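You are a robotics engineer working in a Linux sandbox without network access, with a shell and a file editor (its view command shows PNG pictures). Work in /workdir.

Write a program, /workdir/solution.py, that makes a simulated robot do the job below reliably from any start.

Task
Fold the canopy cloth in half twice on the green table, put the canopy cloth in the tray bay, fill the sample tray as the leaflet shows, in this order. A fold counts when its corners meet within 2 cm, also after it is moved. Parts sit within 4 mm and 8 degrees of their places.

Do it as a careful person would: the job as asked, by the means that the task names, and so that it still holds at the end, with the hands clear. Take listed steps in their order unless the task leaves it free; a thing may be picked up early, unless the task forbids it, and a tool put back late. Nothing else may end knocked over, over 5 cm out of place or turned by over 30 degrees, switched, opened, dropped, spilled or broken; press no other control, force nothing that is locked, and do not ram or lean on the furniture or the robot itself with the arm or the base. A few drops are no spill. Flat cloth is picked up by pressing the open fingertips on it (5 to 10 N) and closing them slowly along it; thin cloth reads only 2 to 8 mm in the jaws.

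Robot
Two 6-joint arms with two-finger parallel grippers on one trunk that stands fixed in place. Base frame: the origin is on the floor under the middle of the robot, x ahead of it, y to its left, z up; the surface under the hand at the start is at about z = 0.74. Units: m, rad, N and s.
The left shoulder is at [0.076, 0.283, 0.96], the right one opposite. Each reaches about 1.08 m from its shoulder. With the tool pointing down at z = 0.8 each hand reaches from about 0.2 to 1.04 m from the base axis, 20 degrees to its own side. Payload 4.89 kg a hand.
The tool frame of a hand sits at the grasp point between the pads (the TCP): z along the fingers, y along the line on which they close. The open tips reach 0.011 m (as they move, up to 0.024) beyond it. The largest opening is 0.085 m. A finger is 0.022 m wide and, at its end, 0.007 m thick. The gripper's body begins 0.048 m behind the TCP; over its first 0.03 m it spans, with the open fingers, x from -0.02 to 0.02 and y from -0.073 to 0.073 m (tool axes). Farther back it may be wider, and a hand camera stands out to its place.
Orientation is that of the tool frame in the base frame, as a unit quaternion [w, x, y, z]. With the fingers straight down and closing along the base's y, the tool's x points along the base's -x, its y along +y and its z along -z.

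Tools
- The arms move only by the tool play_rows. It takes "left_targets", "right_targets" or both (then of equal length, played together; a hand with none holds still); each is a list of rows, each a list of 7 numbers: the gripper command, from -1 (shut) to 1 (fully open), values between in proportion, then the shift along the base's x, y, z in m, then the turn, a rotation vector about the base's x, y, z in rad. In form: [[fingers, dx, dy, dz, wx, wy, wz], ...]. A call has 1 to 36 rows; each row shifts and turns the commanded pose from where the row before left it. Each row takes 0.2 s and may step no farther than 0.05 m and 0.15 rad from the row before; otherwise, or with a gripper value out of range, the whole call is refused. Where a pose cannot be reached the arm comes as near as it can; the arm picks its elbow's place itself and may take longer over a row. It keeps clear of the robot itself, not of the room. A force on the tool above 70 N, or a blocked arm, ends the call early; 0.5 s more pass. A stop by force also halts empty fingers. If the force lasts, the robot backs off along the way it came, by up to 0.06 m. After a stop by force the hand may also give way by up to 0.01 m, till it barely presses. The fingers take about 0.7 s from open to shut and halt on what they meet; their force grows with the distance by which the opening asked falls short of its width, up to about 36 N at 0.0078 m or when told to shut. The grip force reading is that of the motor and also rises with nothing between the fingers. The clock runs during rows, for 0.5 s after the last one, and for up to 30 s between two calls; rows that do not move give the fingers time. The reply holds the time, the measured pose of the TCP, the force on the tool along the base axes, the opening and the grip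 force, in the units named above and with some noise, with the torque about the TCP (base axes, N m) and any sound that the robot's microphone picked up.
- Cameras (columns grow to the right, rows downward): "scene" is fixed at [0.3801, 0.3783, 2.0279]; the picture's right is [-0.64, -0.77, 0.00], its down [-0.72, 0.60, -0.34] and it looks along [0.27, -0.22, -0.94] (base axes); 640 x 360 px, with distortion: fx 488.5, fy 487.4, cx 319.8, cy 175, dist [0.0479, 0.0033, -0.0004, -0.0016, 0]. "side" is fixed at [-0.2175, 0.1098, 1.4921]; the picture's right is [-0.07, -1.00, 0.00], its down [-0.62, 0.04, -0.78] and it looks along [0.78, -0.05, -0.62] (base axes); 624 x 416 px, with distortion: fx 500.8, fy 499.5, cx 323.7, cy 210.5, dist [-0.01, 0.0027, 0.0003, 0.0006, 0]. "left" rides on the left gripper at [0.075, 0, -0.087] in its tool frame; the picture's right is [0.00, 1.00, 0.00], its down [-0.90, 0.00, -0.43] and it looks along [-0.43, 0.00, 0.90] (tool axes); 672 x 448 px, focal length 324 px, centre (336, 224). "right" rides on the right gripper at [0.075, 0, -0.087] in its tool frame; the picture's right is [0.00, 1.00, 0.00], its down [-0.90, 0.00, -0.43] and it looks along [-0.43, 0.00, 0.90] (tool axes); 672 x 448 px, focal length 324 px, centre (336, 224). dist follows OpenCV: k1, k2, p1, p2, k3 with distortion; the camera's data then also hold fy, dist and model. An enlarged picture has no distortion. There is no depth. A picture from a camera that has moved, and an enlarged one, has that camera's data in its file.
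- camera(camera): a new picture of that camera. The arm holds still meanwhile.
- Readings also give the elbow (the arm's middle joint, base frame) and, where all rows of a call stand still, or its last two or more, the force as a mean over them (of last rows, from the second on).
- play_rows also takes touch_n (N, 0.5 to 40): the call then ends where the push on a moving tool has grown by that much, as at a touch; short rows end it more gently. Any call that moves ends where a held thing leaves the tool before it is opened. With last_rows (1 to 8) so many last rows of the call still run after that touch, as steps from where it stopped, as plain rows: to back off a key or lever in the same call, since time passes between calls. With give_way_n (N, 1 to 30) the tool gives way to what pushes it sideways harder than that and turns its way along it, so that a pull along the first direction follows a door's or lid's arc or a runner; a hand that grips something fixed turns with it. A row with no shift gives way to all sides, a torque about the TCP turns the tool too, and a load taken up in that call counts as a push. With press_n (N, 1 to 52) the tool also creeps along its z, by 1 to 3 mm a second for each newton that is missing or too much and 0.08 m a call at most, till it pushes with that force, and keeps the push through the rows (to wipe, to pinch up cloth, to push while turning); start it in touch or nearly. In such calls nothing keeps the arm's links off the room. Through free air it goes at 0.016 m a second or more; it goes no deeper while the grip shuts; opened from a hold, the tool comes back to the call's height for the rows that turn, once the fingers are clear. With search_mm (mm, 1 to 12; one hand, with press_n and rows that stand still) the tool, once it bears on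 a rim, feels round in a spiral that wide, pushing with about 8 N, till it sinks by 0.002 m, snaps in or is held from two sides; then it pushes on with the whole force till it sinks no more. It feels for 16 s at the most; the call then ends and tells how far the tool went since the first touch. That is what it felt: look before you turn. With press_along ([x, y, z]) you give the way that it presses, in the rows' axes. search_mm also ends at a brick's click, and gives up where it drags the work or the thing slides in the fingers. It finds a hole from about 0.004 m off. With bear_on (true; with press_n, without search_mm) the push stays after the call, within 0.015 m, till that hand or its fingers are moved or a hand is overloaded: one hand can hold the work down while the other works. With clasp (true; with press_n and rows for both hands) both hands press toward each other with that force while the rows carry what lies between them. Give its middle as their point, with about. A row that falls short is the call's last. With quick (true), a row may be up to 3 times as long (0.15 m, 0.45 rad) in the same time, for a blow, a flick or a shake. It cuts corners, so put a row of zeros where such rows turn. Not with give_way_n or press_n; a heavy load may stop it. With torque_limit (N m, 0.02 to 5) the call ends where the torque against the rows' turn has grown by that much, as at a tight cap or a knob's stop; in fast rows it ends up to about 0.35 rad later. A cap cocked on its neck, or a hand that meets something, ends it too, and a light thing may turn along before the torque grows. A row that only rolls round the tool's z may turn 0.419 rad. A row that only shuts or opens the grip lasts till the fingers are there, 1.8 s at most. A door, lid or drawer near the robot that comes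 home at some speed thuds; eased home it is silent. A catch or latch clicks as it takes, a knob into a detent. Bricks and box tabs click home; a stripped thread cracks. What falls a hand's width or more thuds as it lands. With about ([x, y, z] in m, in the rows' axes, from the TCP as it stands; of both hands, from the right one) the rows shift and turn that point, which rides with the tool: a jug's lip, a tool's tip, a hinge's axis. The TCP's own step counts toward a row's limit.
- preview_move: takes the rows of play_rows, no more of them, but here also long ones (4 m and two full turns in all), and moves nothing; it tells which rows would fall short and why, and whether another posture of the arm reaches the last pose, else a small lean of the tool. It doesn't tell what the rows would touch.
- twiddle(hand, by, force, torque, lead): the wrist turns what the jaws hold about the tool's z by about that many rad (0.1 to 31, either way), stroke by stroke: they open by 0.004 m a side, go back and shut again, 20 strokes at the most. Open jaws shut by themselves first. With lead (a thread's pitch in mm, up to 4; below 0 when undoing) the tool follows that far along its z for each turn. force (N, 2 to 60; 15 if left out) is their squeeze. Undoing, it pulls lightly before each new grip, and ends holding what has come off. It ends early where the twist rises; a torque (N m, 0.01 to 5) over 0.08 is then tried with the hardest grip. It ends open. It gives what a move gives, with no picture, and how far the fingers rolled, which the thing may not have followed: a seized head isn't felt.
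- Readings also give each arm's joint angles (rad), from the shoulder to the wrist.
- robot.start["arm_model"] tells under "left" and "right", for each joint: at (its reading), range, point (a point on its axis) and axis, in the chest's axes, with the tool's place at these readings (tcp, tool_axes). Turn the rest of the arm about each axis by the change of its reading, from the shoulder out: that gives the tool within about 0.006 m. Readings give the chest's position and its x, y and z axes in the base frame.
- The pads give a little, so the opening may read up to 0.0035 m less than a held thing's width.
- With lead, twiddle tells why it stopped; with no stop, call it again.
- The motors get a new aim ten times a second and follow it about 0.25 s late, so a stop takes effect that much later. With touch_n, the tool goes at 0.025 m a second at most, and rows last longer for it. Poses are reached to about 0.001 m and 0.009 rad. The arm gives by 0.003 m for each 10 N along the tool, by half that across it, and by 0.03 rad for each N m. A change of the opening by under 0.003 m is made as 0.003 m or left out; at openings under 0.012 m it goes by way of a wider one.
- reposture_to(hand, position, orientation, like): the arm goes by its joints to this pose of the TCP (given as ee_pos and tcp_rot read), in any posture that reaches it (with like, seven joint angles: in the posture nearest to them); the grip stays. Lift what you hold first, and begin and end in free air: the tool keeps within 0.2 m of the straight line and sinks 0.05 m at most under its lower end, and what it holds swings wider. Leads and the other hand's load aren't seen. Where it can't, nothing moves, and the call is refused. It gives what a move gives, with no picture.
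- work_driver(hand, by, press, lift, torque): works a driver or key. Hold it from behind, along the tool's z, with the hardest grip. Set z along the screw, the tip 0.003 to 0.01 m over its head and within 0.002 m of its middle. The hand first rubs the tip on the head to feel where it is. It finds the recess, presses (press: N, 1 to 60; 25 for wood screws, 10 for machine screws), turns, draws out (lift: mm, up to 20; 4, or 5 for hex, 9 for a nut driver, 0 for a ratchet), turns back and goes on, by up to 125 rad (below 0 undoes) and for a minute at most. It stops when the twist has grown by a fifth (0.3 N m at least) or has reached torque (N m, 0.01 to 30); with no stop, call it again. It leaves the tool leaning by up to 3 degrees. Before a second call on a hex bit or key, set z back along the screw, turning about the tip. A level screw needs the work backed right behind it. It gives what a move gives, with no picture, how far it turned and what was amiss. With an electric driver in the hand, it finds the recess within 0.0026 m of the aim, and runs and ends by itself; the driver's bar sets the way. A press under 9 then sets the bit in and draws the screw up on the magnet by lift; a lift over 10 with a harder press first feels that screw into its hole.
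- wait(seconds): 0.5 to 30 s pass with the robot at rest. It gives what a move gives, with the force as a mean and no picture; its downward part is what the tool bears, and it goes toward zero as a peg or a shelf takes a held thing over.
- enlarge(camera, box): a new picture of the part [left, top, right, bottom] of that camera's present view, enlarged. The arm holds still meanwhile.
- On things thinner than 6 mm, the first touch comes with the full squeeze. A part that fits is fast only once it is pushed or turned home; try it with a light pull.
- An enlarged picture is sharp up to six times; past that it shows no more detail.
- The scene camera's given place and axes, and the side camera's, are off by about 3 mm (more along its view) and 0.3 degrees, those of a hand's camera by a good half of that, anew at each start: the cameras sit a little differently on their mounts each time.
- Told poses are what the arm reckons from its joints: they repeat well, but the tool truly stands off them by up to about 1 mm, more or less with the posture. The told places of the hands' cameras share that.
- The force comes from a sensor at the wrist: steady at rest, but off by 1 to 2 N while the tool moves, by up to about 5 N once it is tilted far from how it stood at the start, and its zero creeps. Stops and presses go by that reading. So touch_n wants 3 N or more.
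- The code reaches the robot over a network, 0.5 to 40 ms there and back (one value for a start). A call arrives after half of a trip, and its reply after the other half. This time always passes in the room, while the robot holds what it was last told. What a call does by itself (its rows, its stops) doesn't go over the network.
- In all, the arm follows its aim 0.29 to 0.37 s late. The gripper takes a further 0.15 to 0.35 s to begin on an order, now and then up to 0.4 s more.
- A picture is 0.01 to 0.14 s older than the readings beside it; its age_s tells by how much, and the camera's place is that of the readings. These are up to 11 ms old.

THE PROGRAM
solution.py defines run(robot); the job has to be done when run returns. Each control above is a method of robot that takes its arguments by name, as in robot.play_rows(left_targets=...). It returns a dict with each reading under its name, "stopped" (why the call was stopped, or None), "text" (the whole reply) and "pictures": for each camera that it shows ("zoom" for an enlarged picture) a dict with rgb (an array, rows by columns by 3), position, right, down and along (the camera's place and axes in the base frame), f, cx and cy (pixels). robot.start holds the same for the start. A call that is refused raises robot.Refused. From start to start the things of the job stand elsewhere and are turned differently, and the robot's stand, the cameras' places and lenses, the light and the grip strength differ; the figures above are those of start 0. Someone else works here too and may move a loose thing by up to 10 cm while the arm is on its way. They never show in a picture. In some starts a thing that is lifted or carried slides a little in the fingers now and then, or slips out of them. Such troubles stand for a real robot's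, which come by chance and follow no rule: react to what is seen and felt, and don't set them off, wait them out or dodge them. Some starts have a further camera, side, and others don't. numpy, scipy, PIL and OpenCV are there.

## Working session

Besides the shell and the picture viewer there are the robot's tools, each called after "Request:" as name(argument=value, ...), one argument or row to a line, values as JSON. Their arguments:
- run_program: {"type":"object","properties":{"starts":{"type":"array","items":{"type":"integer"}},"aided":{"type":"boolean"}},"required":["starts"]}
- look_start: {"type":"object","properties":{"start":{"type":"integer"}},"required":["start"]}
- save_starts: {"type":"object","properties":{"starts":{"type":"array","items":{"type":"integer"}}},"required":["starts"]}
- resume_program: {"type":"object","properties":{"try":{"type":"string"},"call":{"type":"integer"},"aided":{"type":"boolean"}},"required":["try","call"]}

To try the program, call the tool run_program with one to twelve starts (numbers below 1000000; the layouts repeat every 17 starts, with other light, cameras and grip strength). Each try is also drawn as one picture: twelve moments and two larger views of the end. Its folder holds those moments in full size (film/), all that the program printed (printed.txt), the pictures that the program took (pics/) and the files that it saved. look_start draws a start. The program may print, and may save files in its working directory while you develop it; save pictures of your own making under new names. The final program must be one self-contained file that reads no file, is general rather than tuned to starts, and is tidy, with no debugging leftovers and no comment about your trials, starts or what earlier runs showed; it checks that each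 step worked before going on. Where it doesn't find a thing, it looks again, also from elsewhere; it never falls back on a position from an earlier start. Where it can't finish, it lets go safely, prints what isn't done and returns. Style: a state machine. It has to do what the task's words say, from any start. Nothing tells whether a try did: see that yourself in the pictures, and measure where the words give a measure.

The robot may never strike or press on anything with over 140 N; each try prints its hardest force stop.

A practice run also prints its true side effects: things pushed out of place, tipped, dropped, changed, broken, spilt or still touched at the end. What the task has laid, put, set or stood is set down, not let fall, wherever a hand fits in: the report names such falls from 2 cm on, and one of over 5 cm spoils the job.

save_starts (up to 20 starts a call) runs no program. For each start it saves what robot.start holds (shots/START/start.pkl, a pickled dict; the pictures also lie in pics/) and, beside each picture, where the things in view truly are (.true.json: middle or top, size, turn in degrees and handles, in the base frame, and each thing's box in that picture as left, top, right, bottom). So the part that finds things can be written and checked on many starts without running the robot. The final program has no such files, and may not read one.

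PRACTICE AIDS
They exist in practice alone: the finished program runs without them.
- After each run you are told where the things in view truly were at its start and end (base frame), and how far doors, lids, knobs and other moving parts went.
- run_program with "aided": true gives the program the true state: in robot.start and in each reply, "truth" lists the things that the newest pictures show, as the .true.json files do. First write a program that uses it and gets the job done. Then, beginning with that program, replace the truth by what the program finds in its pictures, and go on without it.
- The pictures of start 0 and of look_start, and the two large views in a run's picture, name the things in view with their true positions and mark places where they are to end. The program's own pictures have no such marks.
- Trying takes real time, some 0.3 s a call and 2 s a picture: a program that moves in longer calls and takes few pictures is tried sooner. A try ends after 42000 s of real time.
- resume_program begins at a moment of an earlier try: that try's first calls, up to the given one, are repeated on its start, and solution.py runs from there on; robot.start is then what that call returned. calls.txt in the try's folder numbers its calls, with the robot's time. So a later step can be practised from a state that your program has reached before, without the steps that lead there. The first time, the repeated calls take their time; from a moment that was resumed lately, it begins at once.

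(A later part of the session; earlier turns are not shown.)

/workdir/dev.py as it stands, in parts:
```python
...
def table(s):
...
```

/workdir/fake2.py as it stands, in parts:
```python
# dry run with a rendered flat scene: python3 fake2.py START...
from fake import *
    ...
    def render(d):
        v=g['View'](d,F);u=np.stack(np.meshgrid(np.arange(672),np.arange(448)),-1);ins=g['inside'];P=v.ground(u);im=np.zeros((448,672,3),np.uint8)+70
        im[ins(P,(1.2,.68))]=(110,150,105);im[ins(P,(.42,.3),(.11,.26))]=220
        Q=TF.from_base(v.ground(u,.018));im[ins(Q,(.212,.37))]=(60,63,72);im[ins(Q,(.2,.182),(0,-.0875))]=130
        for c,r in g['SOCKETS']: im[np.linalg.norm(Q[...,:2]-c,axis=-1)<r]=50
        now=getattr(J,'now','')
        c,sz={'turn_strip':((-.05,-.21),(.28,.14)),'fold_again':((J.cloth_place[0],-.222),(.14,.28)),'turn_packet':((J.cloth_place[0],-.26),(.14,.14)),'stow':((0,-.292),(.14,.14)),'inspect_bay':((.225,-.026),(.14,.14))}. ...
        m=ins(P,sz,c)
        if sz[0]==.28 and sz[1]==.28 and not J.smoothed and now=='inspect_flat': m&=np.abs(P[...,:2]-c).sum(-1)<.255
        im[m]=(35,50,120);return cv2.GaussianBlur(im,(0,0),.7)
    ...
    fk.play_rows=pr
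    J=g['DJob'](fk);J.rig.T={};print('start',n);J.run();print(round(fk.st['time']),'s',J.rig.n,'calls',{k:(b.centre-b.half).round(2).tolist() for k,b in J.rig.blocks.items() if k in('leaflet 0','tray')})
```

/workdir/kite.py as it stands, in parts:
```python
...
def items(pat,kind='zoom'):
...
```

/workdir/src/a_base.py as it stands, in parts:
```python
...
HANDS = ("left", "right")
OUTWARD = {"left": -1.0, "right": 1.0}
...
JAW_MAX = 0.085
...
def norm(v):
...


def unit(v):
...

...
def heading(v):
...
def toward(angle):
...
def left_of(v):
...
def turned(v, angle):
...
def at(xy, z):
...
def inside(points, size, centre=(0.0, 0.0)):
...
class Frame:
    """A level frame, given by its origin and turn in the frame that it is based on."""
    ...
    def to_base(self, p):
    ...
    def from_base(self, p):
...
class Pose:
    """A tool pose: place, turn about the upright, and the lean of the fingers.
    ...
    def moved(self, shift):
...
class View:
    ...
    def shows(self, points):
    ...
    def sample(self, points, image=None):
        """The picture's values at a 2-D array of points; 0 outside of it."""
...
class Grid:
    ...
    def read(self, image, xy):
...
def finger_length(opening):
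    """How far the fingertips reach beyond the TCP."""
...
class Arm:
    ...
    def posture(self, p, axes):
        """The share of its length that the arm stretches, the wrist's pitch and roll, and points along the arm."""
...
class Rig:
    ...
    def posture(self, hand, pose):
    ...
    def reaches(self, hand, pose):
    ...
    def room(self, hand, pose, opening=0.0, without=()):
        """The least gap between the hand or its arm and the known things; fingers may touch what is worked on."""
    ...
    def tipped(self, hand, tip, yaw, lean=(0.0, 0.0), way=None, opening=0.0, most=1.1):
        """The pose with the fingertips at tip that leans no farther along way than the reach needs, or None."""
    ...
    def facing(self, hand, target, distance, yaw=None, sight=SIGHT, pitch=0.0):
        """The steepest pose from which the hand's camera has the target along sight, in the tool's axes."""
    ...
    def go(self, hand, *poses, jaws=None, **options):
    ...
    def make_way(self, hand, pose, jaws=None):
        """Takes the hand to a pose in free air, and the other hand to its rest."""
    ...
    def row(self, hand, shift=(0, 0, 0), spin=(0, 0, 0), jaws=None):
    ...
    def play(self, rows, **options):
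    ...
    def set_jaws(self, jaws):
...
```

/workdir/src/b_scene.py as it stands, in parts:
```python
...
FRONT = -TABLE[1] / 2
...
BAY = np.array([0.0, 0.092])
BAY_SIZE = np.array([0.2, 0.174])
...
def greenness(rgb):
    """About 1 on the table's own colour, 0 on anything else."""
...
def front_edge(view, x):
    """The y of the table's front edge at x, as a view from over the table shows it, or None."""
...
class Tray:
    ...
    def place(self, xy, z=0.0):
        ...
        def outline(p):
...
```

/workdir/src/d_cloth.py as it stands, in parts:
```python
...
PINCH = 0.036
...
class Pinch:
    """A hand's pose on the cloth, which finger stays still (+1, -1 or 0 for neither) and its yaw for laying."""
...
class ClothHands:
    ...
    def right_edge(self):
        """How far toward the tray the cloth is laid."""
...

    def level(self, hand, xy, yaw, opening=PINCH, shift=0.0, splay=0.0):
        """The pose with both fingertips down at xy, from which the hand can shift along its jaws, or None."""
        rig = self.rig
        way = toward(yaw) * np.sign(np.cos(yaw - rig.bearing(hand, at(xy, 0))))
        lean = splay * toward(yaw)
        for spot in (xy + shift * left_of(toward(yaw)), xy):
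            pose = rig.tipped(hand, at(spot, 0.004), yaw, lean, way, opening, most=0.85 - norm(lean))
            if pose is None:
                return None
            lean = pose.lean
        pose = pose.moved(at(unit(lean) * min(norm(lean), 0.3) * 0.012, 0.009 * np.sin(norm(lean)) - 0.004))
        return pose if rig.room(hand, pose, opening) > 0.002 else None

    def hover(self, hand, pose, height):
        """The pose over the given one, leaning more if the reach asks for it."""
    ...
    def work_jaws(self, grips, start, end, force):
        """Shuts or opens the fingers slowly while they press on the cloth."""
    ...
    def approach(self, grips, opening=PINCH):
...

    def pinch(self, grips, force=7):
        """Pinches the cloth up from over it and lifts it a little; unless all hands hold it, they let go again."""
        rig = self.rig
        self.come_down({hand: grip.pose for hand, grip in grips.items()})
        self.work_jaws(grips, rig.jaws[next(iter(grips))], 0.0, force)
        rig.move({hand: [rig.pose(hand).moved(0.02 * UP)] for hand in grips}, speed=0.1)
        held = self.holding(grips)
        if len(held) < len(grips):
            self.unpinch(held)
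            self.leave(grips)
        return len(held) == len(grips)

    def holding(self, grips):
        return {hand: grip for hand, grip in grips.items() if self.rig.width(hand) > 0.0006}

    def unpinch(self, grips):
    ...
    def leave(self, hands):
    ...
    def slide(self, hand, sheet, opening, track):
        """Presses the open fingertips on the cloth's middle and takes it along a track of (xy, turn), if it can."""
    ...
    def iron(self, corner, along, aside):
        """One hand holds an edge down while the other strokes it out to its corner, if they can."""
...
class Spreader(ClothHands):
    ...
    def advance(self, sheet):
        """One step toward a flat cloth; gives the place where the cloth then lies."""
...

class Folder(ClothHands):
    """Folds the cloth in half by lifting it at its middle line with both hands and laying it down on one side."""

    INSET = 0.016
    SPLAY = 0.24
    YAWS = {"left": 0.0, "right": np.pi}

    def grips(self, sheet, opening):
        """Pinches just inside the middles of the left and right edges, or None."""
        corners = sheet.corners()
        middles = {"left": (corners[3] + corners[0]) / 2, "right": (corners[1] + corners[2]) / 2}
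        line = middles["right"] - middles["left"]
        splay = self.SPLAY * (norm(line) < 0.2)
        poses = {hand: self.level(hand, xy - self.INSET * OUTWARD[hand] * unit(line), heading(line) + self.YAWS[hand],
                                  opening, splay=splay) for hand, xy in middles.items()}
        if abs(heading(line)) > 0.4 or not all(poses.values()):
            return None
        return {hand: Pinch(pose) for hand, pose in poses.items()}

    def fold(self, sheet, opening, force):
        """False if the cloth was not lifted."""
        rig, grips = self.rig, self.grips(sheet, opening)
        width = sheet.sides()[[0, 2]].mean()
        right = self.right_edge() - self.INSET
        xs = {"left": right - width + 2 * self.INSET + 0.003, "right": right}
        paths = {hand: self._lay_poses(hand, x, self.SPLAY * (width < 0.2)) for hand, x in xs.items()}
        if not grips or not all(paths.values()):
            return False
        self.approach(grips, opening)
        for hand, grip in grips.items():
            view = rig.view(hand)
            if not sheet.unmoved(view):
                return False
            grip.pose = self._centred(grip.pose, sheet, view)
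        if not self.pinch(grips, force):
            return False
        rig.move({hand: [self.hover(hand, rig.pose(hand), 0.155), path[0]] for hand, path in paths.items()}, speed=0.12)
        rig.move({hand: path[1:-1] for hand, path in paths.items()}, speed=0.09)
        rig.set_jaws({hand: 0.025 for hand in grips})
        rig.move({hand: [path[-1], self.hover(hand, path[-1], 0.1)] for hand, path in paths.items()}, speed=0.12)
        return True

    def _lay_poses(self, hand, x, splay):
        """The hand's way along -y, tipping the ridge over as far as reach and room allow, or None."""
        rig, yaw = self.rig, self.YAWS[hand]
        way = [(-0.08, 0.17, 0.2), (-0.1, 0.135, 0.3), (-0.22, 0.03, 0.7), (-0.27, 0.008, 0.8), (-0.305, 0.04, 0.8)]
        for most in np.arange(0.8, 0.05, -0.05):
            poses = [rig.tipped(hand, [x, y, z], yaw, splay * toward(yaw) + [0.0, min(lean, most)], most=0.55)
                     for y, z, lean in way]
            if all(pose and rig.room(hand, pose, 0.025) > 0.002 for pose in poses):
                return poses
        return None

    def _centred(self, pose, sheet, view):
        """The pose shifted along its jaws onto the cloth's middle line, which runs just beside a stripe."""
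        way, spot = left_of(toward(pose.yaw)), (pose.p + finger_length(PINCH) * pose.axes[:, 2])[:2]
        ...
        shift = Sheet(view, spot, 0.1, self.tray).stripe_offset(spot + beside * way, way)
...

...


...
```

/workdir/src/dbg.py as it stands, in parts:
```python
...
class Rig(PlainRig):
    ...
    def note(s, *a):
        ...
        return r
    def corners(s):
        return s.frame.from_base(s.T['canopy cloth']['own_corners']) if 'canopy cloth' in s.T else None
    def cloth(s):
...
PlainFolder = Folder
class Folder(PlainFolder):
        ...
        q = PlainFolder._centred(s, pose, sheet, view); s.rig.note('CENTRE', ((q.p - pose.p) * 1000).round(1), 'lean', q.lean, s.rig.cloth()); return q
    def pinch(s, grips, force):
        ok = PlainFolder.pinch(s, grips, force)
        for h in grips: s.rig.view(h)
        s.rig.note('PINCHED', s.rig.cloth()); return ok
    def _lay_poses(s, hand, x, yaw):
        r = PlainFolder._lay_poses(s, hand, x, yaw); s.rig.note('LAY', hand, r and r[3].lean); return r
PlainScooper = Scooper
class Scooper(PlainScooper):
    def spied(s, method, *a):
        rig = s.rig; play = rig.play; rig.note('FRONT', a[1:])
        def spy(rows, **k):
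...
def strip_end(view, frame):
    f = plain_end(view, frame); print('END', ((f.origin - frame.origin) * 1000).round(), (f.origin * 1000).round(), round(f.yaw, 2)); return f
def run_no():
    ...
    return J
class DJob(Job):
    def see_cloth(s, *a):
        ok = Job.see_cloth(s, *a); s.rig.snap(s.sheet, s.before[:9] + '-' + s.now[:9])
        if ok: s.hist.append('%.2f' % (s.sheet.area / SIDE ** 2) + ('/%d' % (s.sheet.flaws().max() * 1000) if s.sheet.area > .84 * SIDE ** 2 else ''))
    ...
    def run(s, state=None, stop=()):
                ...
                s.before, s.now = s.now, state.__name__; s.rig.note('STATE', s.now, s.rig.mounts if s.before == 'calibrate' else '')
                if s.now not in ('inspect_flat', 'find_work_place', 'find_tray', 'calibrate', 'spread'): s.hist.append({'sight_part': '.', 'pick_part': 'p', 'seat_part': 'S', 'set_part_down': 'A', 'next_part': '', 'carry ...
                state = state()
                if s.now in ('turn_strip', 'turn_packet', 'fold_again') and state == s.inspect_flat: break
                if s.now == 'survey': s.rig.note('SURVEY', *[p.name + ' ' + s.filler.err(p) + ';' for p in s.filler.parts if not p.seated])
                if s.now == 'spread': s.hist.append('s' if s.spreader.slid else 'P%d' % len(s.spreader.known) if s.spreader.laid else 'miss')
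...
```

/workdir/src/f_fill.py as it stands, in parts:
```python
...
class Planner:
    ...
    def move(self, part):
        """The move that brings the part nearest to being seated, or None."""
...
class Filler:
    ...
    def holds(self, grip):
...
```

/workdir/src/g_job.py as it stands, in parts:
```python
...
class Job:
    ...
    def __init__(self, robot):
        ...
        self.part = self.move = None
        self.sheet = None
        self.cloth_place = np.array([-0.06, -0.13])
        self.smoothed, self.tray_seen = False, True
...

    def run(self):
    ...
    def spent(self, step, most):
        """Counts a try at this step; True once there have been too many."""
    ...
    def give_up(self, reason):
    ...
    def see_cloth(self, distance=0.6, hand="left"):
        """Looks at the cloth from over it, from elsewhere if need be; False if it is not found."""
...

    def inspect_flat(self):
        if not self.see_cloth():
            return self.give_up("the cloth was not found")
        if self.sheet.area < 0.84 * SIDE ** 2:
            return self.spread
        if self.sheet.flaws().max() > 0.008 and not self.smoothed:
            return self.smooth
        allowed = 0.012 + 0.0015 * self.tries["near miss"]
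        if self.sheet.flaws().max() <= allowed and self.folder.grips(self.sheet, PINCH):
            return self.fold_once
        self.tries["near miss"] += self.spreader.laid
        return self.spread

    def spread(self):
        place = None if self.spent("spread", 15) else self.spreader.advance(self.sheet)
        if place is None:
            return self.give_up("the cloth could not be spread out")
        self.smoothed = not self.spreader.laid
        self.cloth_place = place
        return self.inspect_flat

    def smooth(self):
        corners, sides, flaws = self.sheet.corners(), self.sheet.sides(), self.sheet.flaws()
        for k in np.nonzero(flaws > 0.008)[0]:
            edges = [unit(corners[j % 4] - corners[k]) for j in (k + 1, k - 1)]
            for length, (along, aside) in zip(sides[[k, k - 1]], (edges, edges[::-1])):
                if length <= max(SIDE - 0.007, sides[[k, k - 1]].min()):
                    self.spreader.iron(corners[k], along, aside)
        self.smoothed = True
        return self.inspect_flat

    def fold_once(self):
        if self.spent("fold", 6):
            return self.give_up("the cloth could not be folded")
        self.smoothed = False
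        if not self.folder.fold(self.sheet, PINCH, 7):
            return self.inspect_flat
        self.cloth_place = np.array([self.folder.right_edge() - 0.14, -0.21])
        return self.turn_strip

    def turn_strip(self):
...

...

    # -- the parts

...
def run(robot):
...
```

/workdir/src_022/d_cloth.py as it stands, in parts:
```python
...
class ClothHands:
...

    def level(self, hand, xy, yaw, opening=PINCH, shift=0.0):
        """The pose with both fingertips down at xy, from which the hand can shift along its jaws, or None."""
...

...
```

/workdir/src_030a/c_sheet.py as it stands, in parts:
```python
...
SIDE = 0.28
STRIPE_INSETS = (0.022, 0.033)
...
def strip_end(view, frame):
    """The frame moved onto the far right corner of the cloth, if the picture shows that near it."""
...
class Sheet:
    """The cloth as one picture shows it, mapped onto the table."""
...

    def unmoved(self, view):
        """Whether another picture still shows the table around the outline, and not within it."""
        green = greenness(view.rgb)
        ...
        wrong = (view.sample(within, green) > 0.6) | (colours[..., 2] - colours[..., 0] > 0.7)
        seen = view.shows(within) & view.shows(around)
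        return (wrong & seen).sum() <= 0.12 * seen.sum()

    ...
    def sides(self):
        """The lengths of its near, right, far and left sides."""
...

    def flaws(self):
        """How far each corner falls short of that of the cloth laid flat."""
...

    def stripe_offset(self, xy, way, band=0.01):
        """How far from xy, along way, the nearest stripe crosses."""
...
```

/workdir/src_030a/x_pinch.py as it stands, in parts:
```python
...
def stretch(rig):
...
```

```bash
cd /workdir && cp -r src src_030b && python3 - <<'EOF'
import re
p='src/d_cloth.py'; s=open(p).read()
i=s.index('class Folder(ClothHands):')
s=s[:i]+'''class Folder(ClothHands):
    """Folds the cloth in half by lifting it at its middle line with both hands and laying it down on one side."""

    INSET = 0.016
    YAWS = {"left": 0.0, "right": np.pi}

    def grips(self, sheet):
        """Pinches just inside the middles of the left and right edges, or None."""
        corners = sheet.corners()
        middles = {"left": (corners[3] + corners[0]) / 2, "right": (corners[1] + corners[2]) / 2}
        line = middles["right"] - middles["left"]
        poses = {hand: self.level(hand, xy - self.INSET * OUTWARD[hand] * unit(line), heading(line) + self.YAWS[hand])
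                 for hand, xy in middles.items()}
        if abs(heading(line)) > 0.4 or not all(poses.values()):
            return None
        return {hand: Pinch(pose) for hand, pose in poses.items()}

    def fold(self, sheet):
        """False if the cloth was not lifted."""
        rig, grips = self.rig, self.grips(sheet)
        width = sheet.sides()[[0, 2]].mean()
        right = self.right_edge() - self.INSET
        xs = {"left": right - width + 2 * self.INSET + 0.003, "right": right}
        paths = {hand: self._lay_poses(hand, x) for hand, x in xs.items()}
        if not grips or not all(paths.values()):
            return False
        self.approach(grips)
        for hand, grip in grips.items():
            view = rig.view(hand)
            if not sheet.unmoved(view):
                return False
            grip.pose = self._centred(grip.pose, sheet, view)
        if not self.pinch(grips):
            return False
        rig.move({hand: [self.hover(hand, rig.pose(hand), 0.155), path[0]] for hand, path in paths.items()}, speed=0.12)
        rig.move({hand: path[1:-1] for hand, path in paths.items()}, speed=0.09)
        rig.set_jaws({hand: 0.025 for hand in grips})
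        rig.move({hand: [path[-1], self.hover(hand, path[-1], 0.1)] for hand, path in paths.items()}, speed=0.12)
        return True

    def _lay_poses(self, hand, x):
        """The hand's way along -y, tipping the ridge over as far as reach and room allow, or None."""
        rig, yaw = self.rig, self.YAWS[hand]
        way = [(-0.08, 0.17, 0.2), (-0.1, 0.135, 0.3), (-0.22, 0.03, 0.7), (-0.27, 0.008, 0.8), (-0.305, 0.04, 0.8)]
        for most in np.arange(0.8, 0.05, -0.05):
            poses = [rig.tipped(hand, [x, y, z], yaw, (0.0, min(lean, most)), most=0.55) for y, z, lean in way]
            if all(pose and rig.room(hand, pose, 0.025) > 0.002 for pose in poses):
                return poses
        return None

    def _centred(self, pose, sheet, view):
        """The pose shifted along its jaws onto the cloth's middle line, which runs just beside a stripe."""
        way, spot = left_of(toward(pose.yaw)), (pose.p + finger_length(PINCH) * pose.axes[:, 2])[:2]
        beside = np.sign(sheet.stripe_offset(sheet.corners().mean(0), way, 0.05)) * np.ptp(STRIPE_INSETS) / 2
        shift = Sheet(view, spot, 0.1, self.tray).stripe_offset(spot + beside * way, way)
        return pose.moved(at(np.clip(shift, -0.01, 0.01) * way, 0))


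class Scooper(ClothHands):
    """Takes all layers of the folded cloth by an end that stands out over the table's front."""

    OVERHANG = 0.022
    GAP = 0.003
    TO_CORNER = 0.02
    FLAT = 1.3
    YAW = np.pi

    def __init__(self, rig, tray):
        super().__init__(rig, tray)
        self.x, self.front, self.depth = 0.0, FRONT, SIDE

    def choose_place(self, x, depth):
        """Measures the table's front at x, where folded cloth of this depth is to stand out over it."""
        rig = self.rig
        for aside in (0.0, -0.15, 0.15):
            rig.make_way("left", rig.facing("left", [x + aside, -0.255, 0.0], 0.35, np.pi / 2), JAW_MAX)
            front = front_edge(rig.view("left"), x)
            if front:
                break
        self.x, self.front, self.depth = x, front or FRONT, depth

    def goal(self):
        return np.array([self.x, self.front - self.OVERHANG + self.depth / 2])

    def overhang(self, sheet):
        return self.depth - (sheet.corners()[2:, 1].mean() - self.front)

    def in_place(self, sheet):
        aside = sheet.corners()[:, 0].mean() - self.x
        return abs(self.overhang(sheet) - self.OVERHANG + 0.003) < 0.009 and abs(aside) < 0.025 and abs(sheet.slant()) < 0.06

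    def swing(self, sheet, turn):
        """Slides the folded cloth to where it has room, turns it there till it is square to the table, and on to its place."""
        corners, goal = sheet.corners(), self.goal()
        middle = corners.mean(0)
        if sheet.outline[:, 1].min() < self.front:
            middle = corners[2:].mean(0) - self.depth / 2 * left_of(toward(sheet.slant()))
        turn -= sheet.slant()
        reach = np.linalg.norm(corners - sheet.middle, axis=1).max()
        pivot = np.array([min(goal[0], self.right_edge() + 0.02 - reach), max(goal[1], FRONT + reach)])
        track = [(pivot, share * turn) for share in np.linspace(0, 1, 5)] if abs(turn) > 0.4 else []
        return self.slide("left", sheet, 0.075, track + [(goal + turned(sheet.middle - middle, turn), turn)])

    @staticmethod
    def _resting(tip, yaw, lean, opening):
        """The pose with the jaws one over the other and the lower fingertip at tip."""
        pose = Pose(tip, yaw, lean)
        lower = pose.axes[:, 1] * -np.sign(pose.axes[2, 1])
        return pose.moved(-finger_length(opening) * pose.axes[:, 2] - opening / 2 * lower)

    def _work_upper_jaw(self, hand, tip, yaw, lean, openings):
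        """Takes the jaws through these openings while the lower fingertip stays at tip."""
        rig = self.rig
        steps = [rig.pose(hand).p] + [self._resting(tip, yaw, lean, opening).p for opening in openings]
        rig.jaws[hand] = openings[-1]
        rig.play({hand: [rig.row(hand, b - a, jaws=opening) for a, b, opening in zip(steps, steps[1:], openings)]
                  + [rig.row(hand)] * 2})

    def _scoop(self, hand, x, sheet):
        """Sweeps the drooping layers up with the lower finger and shuts the jaws; False if they hold nothing."""
        rig, y = self.rig, self.front - self.GAP
        way = [(0.06, 0.1, 0.8), (0.065, 0.0, 1.15), (0.04, -0.04, self.FLAT), (0.0, -0.04, self.FLAT),
               (0.0, -0.022, self.FLAT), (0.007, -0.003, self.FLAT), (0.0, -0.003, self.FLAT)]
        poses = [self._resting([x, y - back, z], self.YAW, (0.0, lean), JAW_MAX) for back, z, lean in way]
        rig.make_way(hand, poses[0], JAW_MAX)
        if not sheet.unmoved(rig.view(hand), self.front + 0.02):
            return False
        rig.go(hand, *poses[1:3])
        rig.go(hand, poses[3], speed=0.08)
        rig.go(hand, *poses[4:], speed=0.03)
        self._work_upper_jaw(hand, [x, y - 0.001, -0.001], self.YAW, (0.0, self.FLAT), np.linspace(JAW_MAX, 0.0, 9)[1:])
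        if rig.width(hand) > 0.001:
            return True
        rig.set_jaws({hand: JAW_MAX})
        rig.go(hand, *poses[1::-1])
        return False

    def _carry(self, hand, poses, speed):
        """Takes the held cloth through these poses; False, with the hand drawn off, if it has lost the cloth."""
        self.rig.go(hand, *poses, speed=speed)
        if self.holds(hand):
            return True
        self.leave([hand])
        return False

    def _let_go(self, hand):
        """Opens the jaws a little and draws the lower finger out from under the cloth."""
        rig = self.rig
        pose = rig.pose(hand)
        self._work_upper_jaw(hand, rig.tip(hand), pose.yaw, pose.lean, [0.008, 0.016])
        out = rig.pose(hand).moved(at(-0.03 * unit(pose.lean), 0.0))
        rig.go(hand, *[self.hover(hand, out, height) for height in (0.022, 0.1)], speed=0.1)

    def fold_place(self):
        """The x at which the left hand reaches farthest over the table's front."""
        root = self.rig.frame.from_base(self.rig.arms["left"].root)
        return float(np.clip(root[0] + 0.255, -0.2, self.right_edge() - 0.075))

    def fold(self, sheet):
        """Turns the strip's near half over onto its far half; False if it was not lifted."""
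        rig, hand, corners = self.rig, "left", sheet.corners()
        x, held = corners[:2, 0].mean() + 0.003, self.overhang(sheet) - self.GAP
        if not self._scoop(hand, x, sheet):
            return False
        to_corner, radius = corners[1, 0] - x - 0.003, self.depth / 2 - held
        end = Frame([corners[2, 0], self.front + 0.008 + self.depth / 2, 0.0], 0.0)

        def over(back, z, lean):
            tip = end.to_base([-to_corner, -back, z])
            return self._resting(tip, self.YAW + end.yaw, turned([0.0, lean], end.yaw), 0.0)

        def arc(degrees, slack):
            angle = np.radians(degrees)
            back, z = (radius - slack) * toward(angle) + [self.depth / 2, 0.0]
            return over(back, z, np.clip(np.pi / 2 - angle - 0.3 * (degrees < 60), -most, 0.85))

        most = next((lean for lean in np.arange(0.9, 0.3, -0.05) if rig.reaches(hand, over(held, 0.011, -lean - 0.04))), 0.3)
        if self._carry(hand, [arc(14, 0.0)], 0.08) and self._carry(hand, [arc(k, 0.004) for k in (25, 45, 70, 90)], 0.1):
            end = strip_end(rig.view(hand), end)
            if self._carry(hand, [arc(k, 0.007) for k in (110, 130, 150)], 0.08) and self._carry(hand, [over(held, 0.011, -most)], 0.05):
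                self._let_go(hand)
        return True

    def carrier(self):
        """The hand that reaches the bay with the least stretch."""
        return min(HANDS, key=lambda hand: self.rig.posture(hand, Pose(self.tray.place(BAY, 0.1), 0.0, (0.0, 0.5))).stretch)

    def _lay_poses(self, hand, x, near, length):
        """The way on which the hanging packet is laid with its held end at near, as flat as there is room for."""
        rig, turn = self.rig, self.tray.frame.yaw
        for last in np.arange(0.9, 0.45, -0.05):
            way = [(0.115, length + 0.07, 0.5), (0.11, length + 0.005, 0.5), (0.04, 0.055, (0.5 + last) / 2), (0.0, 0.018, last)]
            poses = [rig.tipped(hand, self.tray.place([x, near + y], z), self.YAW + turn, turned([0.0, lean], turn))
                     for y, z, lean in way]
            if all(poses) and min(rig.room(hand, pose, 0.018, ["tray"]) for pose in poses) > 0.008:
                return poses
        return None

    def stow(self, sheet):
        """Lays the packet in the bay; False if it was not lifted."""
        rig, hand = self.rig, self.carrier()
        x, y = sheet.corners()[:, 0].mean() - self.TO_CORNER, self.front - self.GAP
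        held = self.overhang(sheet) - self.GAP
        lift = [rig.tipped(hand, [x, y + on, z], self.YAW, (0.0, lean)) for on, z, lean in ((0.015, 0.05, 1.2), (0.08, 0.19, 0.5))]
        lay = self._lay_poses(hand, BAY[0] - self.TO_CORNER, BAY[1] - self.depth / 2 + held + 0.005, self.depth - held)
        if not lay or not all(lift) or not self._scoop(hand, x, sheet):
            return False
        if self._carry(hand, lift + lay[:1], 0.12) and self._carry(hand, lay[1:], 0.06):
            self._let_go(hand)
        return True
'''
s=s.replace('''opening=PINCH, shift=0.0, splay=0.0):''','''opening=PINCH, shift=0.0):''')
s=s.replace('''        lean = splay * toward(yaw)
''','''        lean = np.zeros(2)
''')
s=s.replace('def pinch(self, grips, force=7):','def pinch(self, grips):')
s=s.replace('self.work_jaws(grips, rig.jaws[next(iter(grips))], 0.0, force)','self.work_jaws(grips, PINCH, 0.0, 7)')
s=s.replace('''    def holding(self, grips):
        return {hand: grip for hand, grip in grips.items() if self.rig.width(hand) > 0.0006}
''','''    def holds(self, hand):
        return self.rig.width(hand) > 0.0006

    def holding(self, grips):
        return {hand: grip for hand, grip in grips.items() if self.holds(hand)}
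''')
open(p,'w').write(s)

p='src/c_sheet.py'; s=open(p).read()
s=s.replace('''    def unmoved(self, view):
        """Whether another picture still shows the table around the outline, and not within it."""''','''    def unmoved(self, view, nearest=FRONT):
        """Whether another picture still shows the table around the outline beyond that y, and not within it."""''')
s=s.replace('''        seen = view.shows(within) & view.shows(around)
''','''        seen = view.shows(within) & view.shows(around) & (self.outline[:, 1] > nearest)
''')
s=s.replace('''    def flaws(self):''','''    def slant(self):
        """How its left and right sides are turned from straight across the table."""
        corners = self.corners()
        return heading(corners[2] + corners[3] - corners[0] - corners[1]) - np.pi / 2

    def flaws(self):''')
open(p,'w').write(s)
EOF
grep -n "slant" src/*.py | head -30
```

```text
src/c_sheet.py:108:    def slant(self):
src/d_cloth.py:226:        slant = abs(np.sin(yaw))
src/d_cloth.py:227:        x = self.right_edge() - np.interp(slant, [0.0, 0.7, 1.0], [0.013, 0.035, 0.07])
src/d_cloth.py:228:        y = self.FAR_EDGE - np.interp(slant, [0.0, 0.7, 1.0], [0.032, 0.028, 0.012])
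src/d_cloth.py:239:    def _grip(self, hand, sheet, tip, slant):
src/d_cloth.py:242:        turn = slant + wrap(heading(tip.inward) - heading([-OUTWARD[hand], -1.0]) - slant)
src/d_cloth.py:263:        slant = heading(b.xy - a.xy)
src/d_cloth.py:264:        if abs(slant) > 1.1:
src/d_cloth.py:266:        grips = {hand: self._grip(hand, sheet, tip, slant) for hand, tip in zip(HANDS, (a, b))}
src/d_cloth.py:426:        return abs(self.overhang(sheet) - self.OVERHANG + 0.003) < 0.009 and abs(aside) < 0.025 and abs(sheet.slant()) < 0.06
src/d_cloth.py:433:            middle = corners[2:].mean(0) - self.depth / 2 * left_of(toward(sheet.slant()))
src/d_cloth.py:434:        turn -= sheet.slant()
src/f_fill.py:148:        """Whether the hand has room to take the lying part slantwise from its top, as it must to stand it up."""
```

```bash
cd /workdir && python3 - <<'EOF'
p='src/c_sheet.py'; s=open(p).read()
i=s.index('    def unmoved('); j=s.index('    def corners(')
s=s[:i]+'''    def unmoved(self, view, nearest=FRONT):
        """Whether another picture shows hardly any of the table just within the outline, beyond that y."""
        inward = (np.roll(self.outline, -5, 0) - np.roll(self.outline, 5, 0)) @ [[0, 100], [-100, 0]]
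        within = np.column_stack([self.outline + 0.01 * inward, np.full(len(inward), 0.004)])[None]
        seen = view.shows(within) & (self.outline[:, 1] > nearest)
        return (seen & (view.sample(within, greenness(view.rgb)) > 0.6)).sum() <= 0.12 * seen.sum()

'''+s[j:]
s=s.replace('''        """How its left and right sides are turned from straight across the table."""
        corners = self.corners()
        return heading(corners[2] + corners[3] - corners[0] - corners[1]) - np.pi / 2
''','''        """How far its sides are turned from those of the table."""
        a, b, c, d = self.corners()
        return heading(b + c - a - d + left_of(a + b - c - d))

    def measures(self, width, depth, slack):
        """Whether it is a rectangle of about this size."""
        return np.abs(self.sides() - [width, depth, width, depth]).max() < slack and self.area > 0.85 * width * depth
''')
open(p,'w').write(s)

p='src/g_job.py'; s=open(p).read()
i=s.index('    def inspect_flat(self):'); j=s.index('    # -- the parts')
s=s[:i]+'''    def inspect_flat(self):
        if not self.see_cloth():
            return self.give_up("the cloth was not found")
        if self.sheet.area < 0.84 * SIDE ** 2:
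            return self.spread
        if self.sheet.flaws().max() > 0.008 and not self.smoothed:
            return self.smooth
        allowed = 0.01 + 0.0012 * self.tries["near miss"]
        if self.sheet.flaws().max() <= allowed and self.folder.grips(self.sheet):
            return self.fold_once
        self.tries["near miss"] += self.spreader.laid
        return self.spread

    def spread(self):
        place = None if self.spent("spread", 20) else self.spreader.advance(self.sheet)
        if place is None:
            return self.give_up("the cloth could not be spread out")
        self.smoothed = not self.spreader.laid
        self.cloth_place = place
        return self.inspect_flat

    def smooth(self):
        corners, sides, flaws = self.sheet.corners(), self.sheet.sides(), self.sheet.flaws()
        for k in np.nonzero(flaws > 0.008)[0]:
            edges = [unit(corners[j % 4] - corners[k]) for j in (k + 1, k - 1)]
            for length, (along, aside) in zip(sides[[k, k - 1]], (edges, edges[::-1])):
                if length <= max(SIDE - 0.007, sides[[k, k - 1]].min()):
                    self.spreader.iron(corners[k], along, aside)
        self.smoothed = True
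        return self.inspect_flat

    def fold_once(self):
        if self.spent("fold", 8):
            return self.give_up("the cloth could not be folded")
        self.smoothed = False
        if not self.folder.fold(self.sheet):
            return self.inspect_flat
        self.spreader.forget()
        self.cloth_place = np.array([self.folder.right_edge() - 0.14, -0.21])
        return self.inspect_strip

    def inspect_strip(self):
        if not self.see_cloth(0.45) or not self.sheet.measures(SIDE, SIDE / 2, 0.018):
            return self.inspect_flat
        self.scooper.choose_place(self.scooper.fold_place(), self.sheet.sides()[[0, 2]].mean())
        self.turn, self.at_edge = -np.pi / 2, self.fold_again
        return self.bring_to_edge

    def bring_to_edge(self):
        if self.spent("edge", 16) or not self.scooper.swing(self.sheet, self.turn):
            return self.give_up("the cloth could not be brought to the table's edge")
        self.cloth_place = self.scooper.goal()
        return self.inspect_edge

    def inspect_edge(self):
        if not self.see_cloth(0.2 + 1.07 * self.scooper.depth):
            return self.inspect_flat
        if norm(self.sheet.middle - self.scooper.goal()) < 0.04:
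            self.turn = 0.0
        return self.at_edge if self.scooper.in_place(self.sheet) else self.bring_to_edge

    def fold_again(self):
        if self.spent("fold", 8):
            return self.give_up("the cloth could not be folded a second time")
        if not self.scooper.fold(self.sheet):
            return self.inspect_edge
        self.cloth_place = np.array([self.scooper.x, -0.26])
        return self.inspect_packet

    def inspect_packet(self):
        if not self.see_cloth(0.35):
            return self.inspect_flat
        if self.sheet.measures(SIDE / 2, SIDE, 0.025):
            return self.inspect_edge
        if not self.sheet.measures(SIDE / 2, SIDE / 2, 0.03):
            return self.inspect_flat
        self.scooper.choose_place(0.0, self.sheet.sides()[[1, 3]].mean())
        self.turn, self.at_edge = np.pi, self.stow
        return self.bring_to_edge

    def stow(self):
        if self.spent("stow", 4):
            return self.give_up("the cloth could not be put in the bay")
        if not self.scooper.stow(self.sheet):
            return self.inspect_edge
        self.cloth_place = self.tray.place(BAY)[:2]
        return self.inspect_bay

    def inspect_bay(self):
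        if not self.see_cloth(0.35, self.scooper.carrier()) or not inside(self.tray.frame.from_base(at(self.sheet.middle, 0)), BAY_SIZE, BAY):
            return self.inspect_flat
        return self.survey

'''+s[j:]
s=s.replace('''        self.sheet = None
''','''        self.sheet = self.at_edge = None
        self.turn = 0.0
''')
open(p,'w').write(s)

p='src/d_cloth.py'; s=open(p).read()
s=s.replace('''        super().__init__(rig, tray)
        self.known = []
        self.taken = []
        self.laid = False
        self.slid = None
        self.slides = 0
        self.misses = 0
''','''        super().__init__(rig, tray)
        self.forget()

    def forget(self):
        self.known, self.taken = [], []
        self.laid, self.slid = False, None
        self.slides = self.misses = 0
''')
open(p,'w').write(s)

p='src/dbg.py'; s=open(p).read()
s=s.replace('''    def pinch(s, grips, force):
        ok = PlainFolder.pinch(s, grips, force)''','''    def pinch(s, grips):
        ok = PlainFolder.pinch(s, grips)''')
s=s.replace('''    def _lay_poses(s, hand, x, yaw):
        r = PlainFolder._lay_poses(s, hand, x, yaw)''','''    def _lay_poses(s, hand, x):
        r = PlainFolder._lay_poses(s, hand, x)''')
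s=s.replace("rig.note('FRONT', a[1:])","rig.note('FRONT', s.front, s.depth, s.overhang(a[0]), a[0].slant())")
s=s.replace("                if s.now in ('turn_strip', 'turn_packet', 'fold_again') and state == s.inspect_flat: break\n","                if state == s.spread and s.rig.last['time'] > LIMIT: s.hist.append('TIMEOUT'); break\n")
s=s.replace("class DJob(Job):","LIMIT = 1100\nclass DJob(Job):")
s=s.replace("if s.now not in ('inspect_flat', 'find_work_place', 'find_tray', 'calibrate', 'spread')","if s.now not in ('inspect_flat', 'inspect_strip', 'inspect_edge', 'inspect_packet', 'inspect_bay', 'find_work_place', 'find_tray', 'calibrate', 'spread')")
s=s.replace("{'sight_part': '.',","{'bring_to_edge': 'e ', 'smooth': 'i ', 'sight_part': '.',")
s=s.replace("s.before[:9] + '-' + s.now[:9]","s.before + '-' + s.now")
s=s.replace("""print('END', ((f.origin - frame.origin) * 1000).round(), (f.origin * 1000).round(), round(f.yaw, 2)); return f""","""print('END', ((f.origin - frame.origin) * 1000).round(), (f.origin * 1000).round(), round(f.yaw, 2), file=open('end.txt', 'a')); return f""")
open(p,'w').write(s)

p='fake2.py'; s=open(p).read()
i=s.index("        c,sz={"); j=s.index("        m=ins(P,sz,c)")
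s=s[:i]+"""        sc=J.scooper
        c,sz={'inspect_strip':((-.05,-.21),(.28,.14)),'inspect_edge':(sc.goal(),(.14,sc.depth)),'fold_again':(sc.goal(),(.14,sc.depth)),'stow':(sc.goal(),(.14,sc.depth)),'inspect_packet':((sc.x,-.26),(.14,.14)),'inspect_bay':((.225,-.026),(.14,.14))}.get(now,((-.05,-.17),(.28,.28) if J.tries['spread']>1 else (.2,.26)))
"""+s[j:]
s=s.replace("J.run();","J.run(stop=('survey',));")
open(p,'w').write(s)
EOF
./build.sh a_base.py b_scene.py c_sheet.py d_cloth.py e_parts.py f_fill.py g_job.py dbg.py && time python3 fake2.py 0 2 4 5 6 2>&1 | tail -40
```

```text
209 s 124 calls {'tray': [0.12, -0.31]}
start 2
   apart spread 0.151 [-0.12 -0.05  0.14]
   apart spread 0.151 [-0.12 -0.05  0.01]
   apart spread 0.15 [-0.12 -0.05  0.01]
   apart spread 0.151 [-0.12 -0.05  0.01]
   apart spread 0.135 [-0.11 -0.05  0.  ]
   apart spread 0.117 [-0.11 -0.05  0.  ]
   apart spread 0.117 [-0.11 -0.05  0.02]
   apart spread 0.128 [-0.11 -0.05  0.16]
   apart spread 0.13 [-0.11 -0.26  0.32]
0.66 P2 0.66 s 0.99/2 fold_once 0.50 e 0.49 fold_again 0.25 e 0.24 stow 0.25
217 s 125 calls {'tray': [0.12, -0.3]}
start 4
   apart spread 0.154 [-0.12 -0.05  0.14]
   apart spread 0.154 [-0.12 -0.05  0.01]
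   apart spread 0.152 [-0.12 -0.05  0.01]
   apart spread 0.154 [-0.12 -0.05  0.01]
   apart spread 0.139 [-0.11 -0.05  0.  ]
   apart spread 0.122 [-0.11 -0.05  0.  ]
   apart spread 0.122 [-0.11 -0.05  0.02]
   apart spread 0.13 [-0.11 -0.05  0.16]
   apart spread 0.136 [-0.11 -0.26  0.32]
0.66 P2 0.66 s 0.99/3 fold_once 0.50 e 0.49 fold_again 0.24 e 0.24 stow 0.25
215 s 125 calls {'tray': [0.12, -0.3]}
start 5
0.66 P2 0.66 s 0.99/2 fold_once 0.49 e 0.49 fold_again 0.25 e 0.24 stow 0.25
210 s 124 calls {'tray': [0.12, -0.31]}
start 6
   apart spread 0.162 [-0.12 -0.05  0.14]
   apart spread 0.157 [-0.12 -0.05  0.01]
   apart spread 0.157 [-0.12 -0.05  0.01]
   apart spread 0.157 [-0.12 -0.05  0.01]
   apart spread 0.141 [-0.1  -0.05  0.  ]
   apart spread 0.125 [-0.1  -0.05  0.  ]
   apart spread 0.125 [-0.1  -0.05  0.02]
   apart spread 0.132 [-0.1  -0.05  0.16]
   apart spread 0.13 [-0.11 -0.26  0.32]
0.66 P2 0.66 s 0.99/2 fold_once 0.49 e 0.49 fold_again 0.25 e 0.24 stow 0.25
219 s 126 calls {'tray': [0.12, -0.31]}
real	1m0.245s
user	0m50.702s
sys	0m2.347s
```

```bash
cd /workdir && cp -r src src_031
```

```text
(no output)
```

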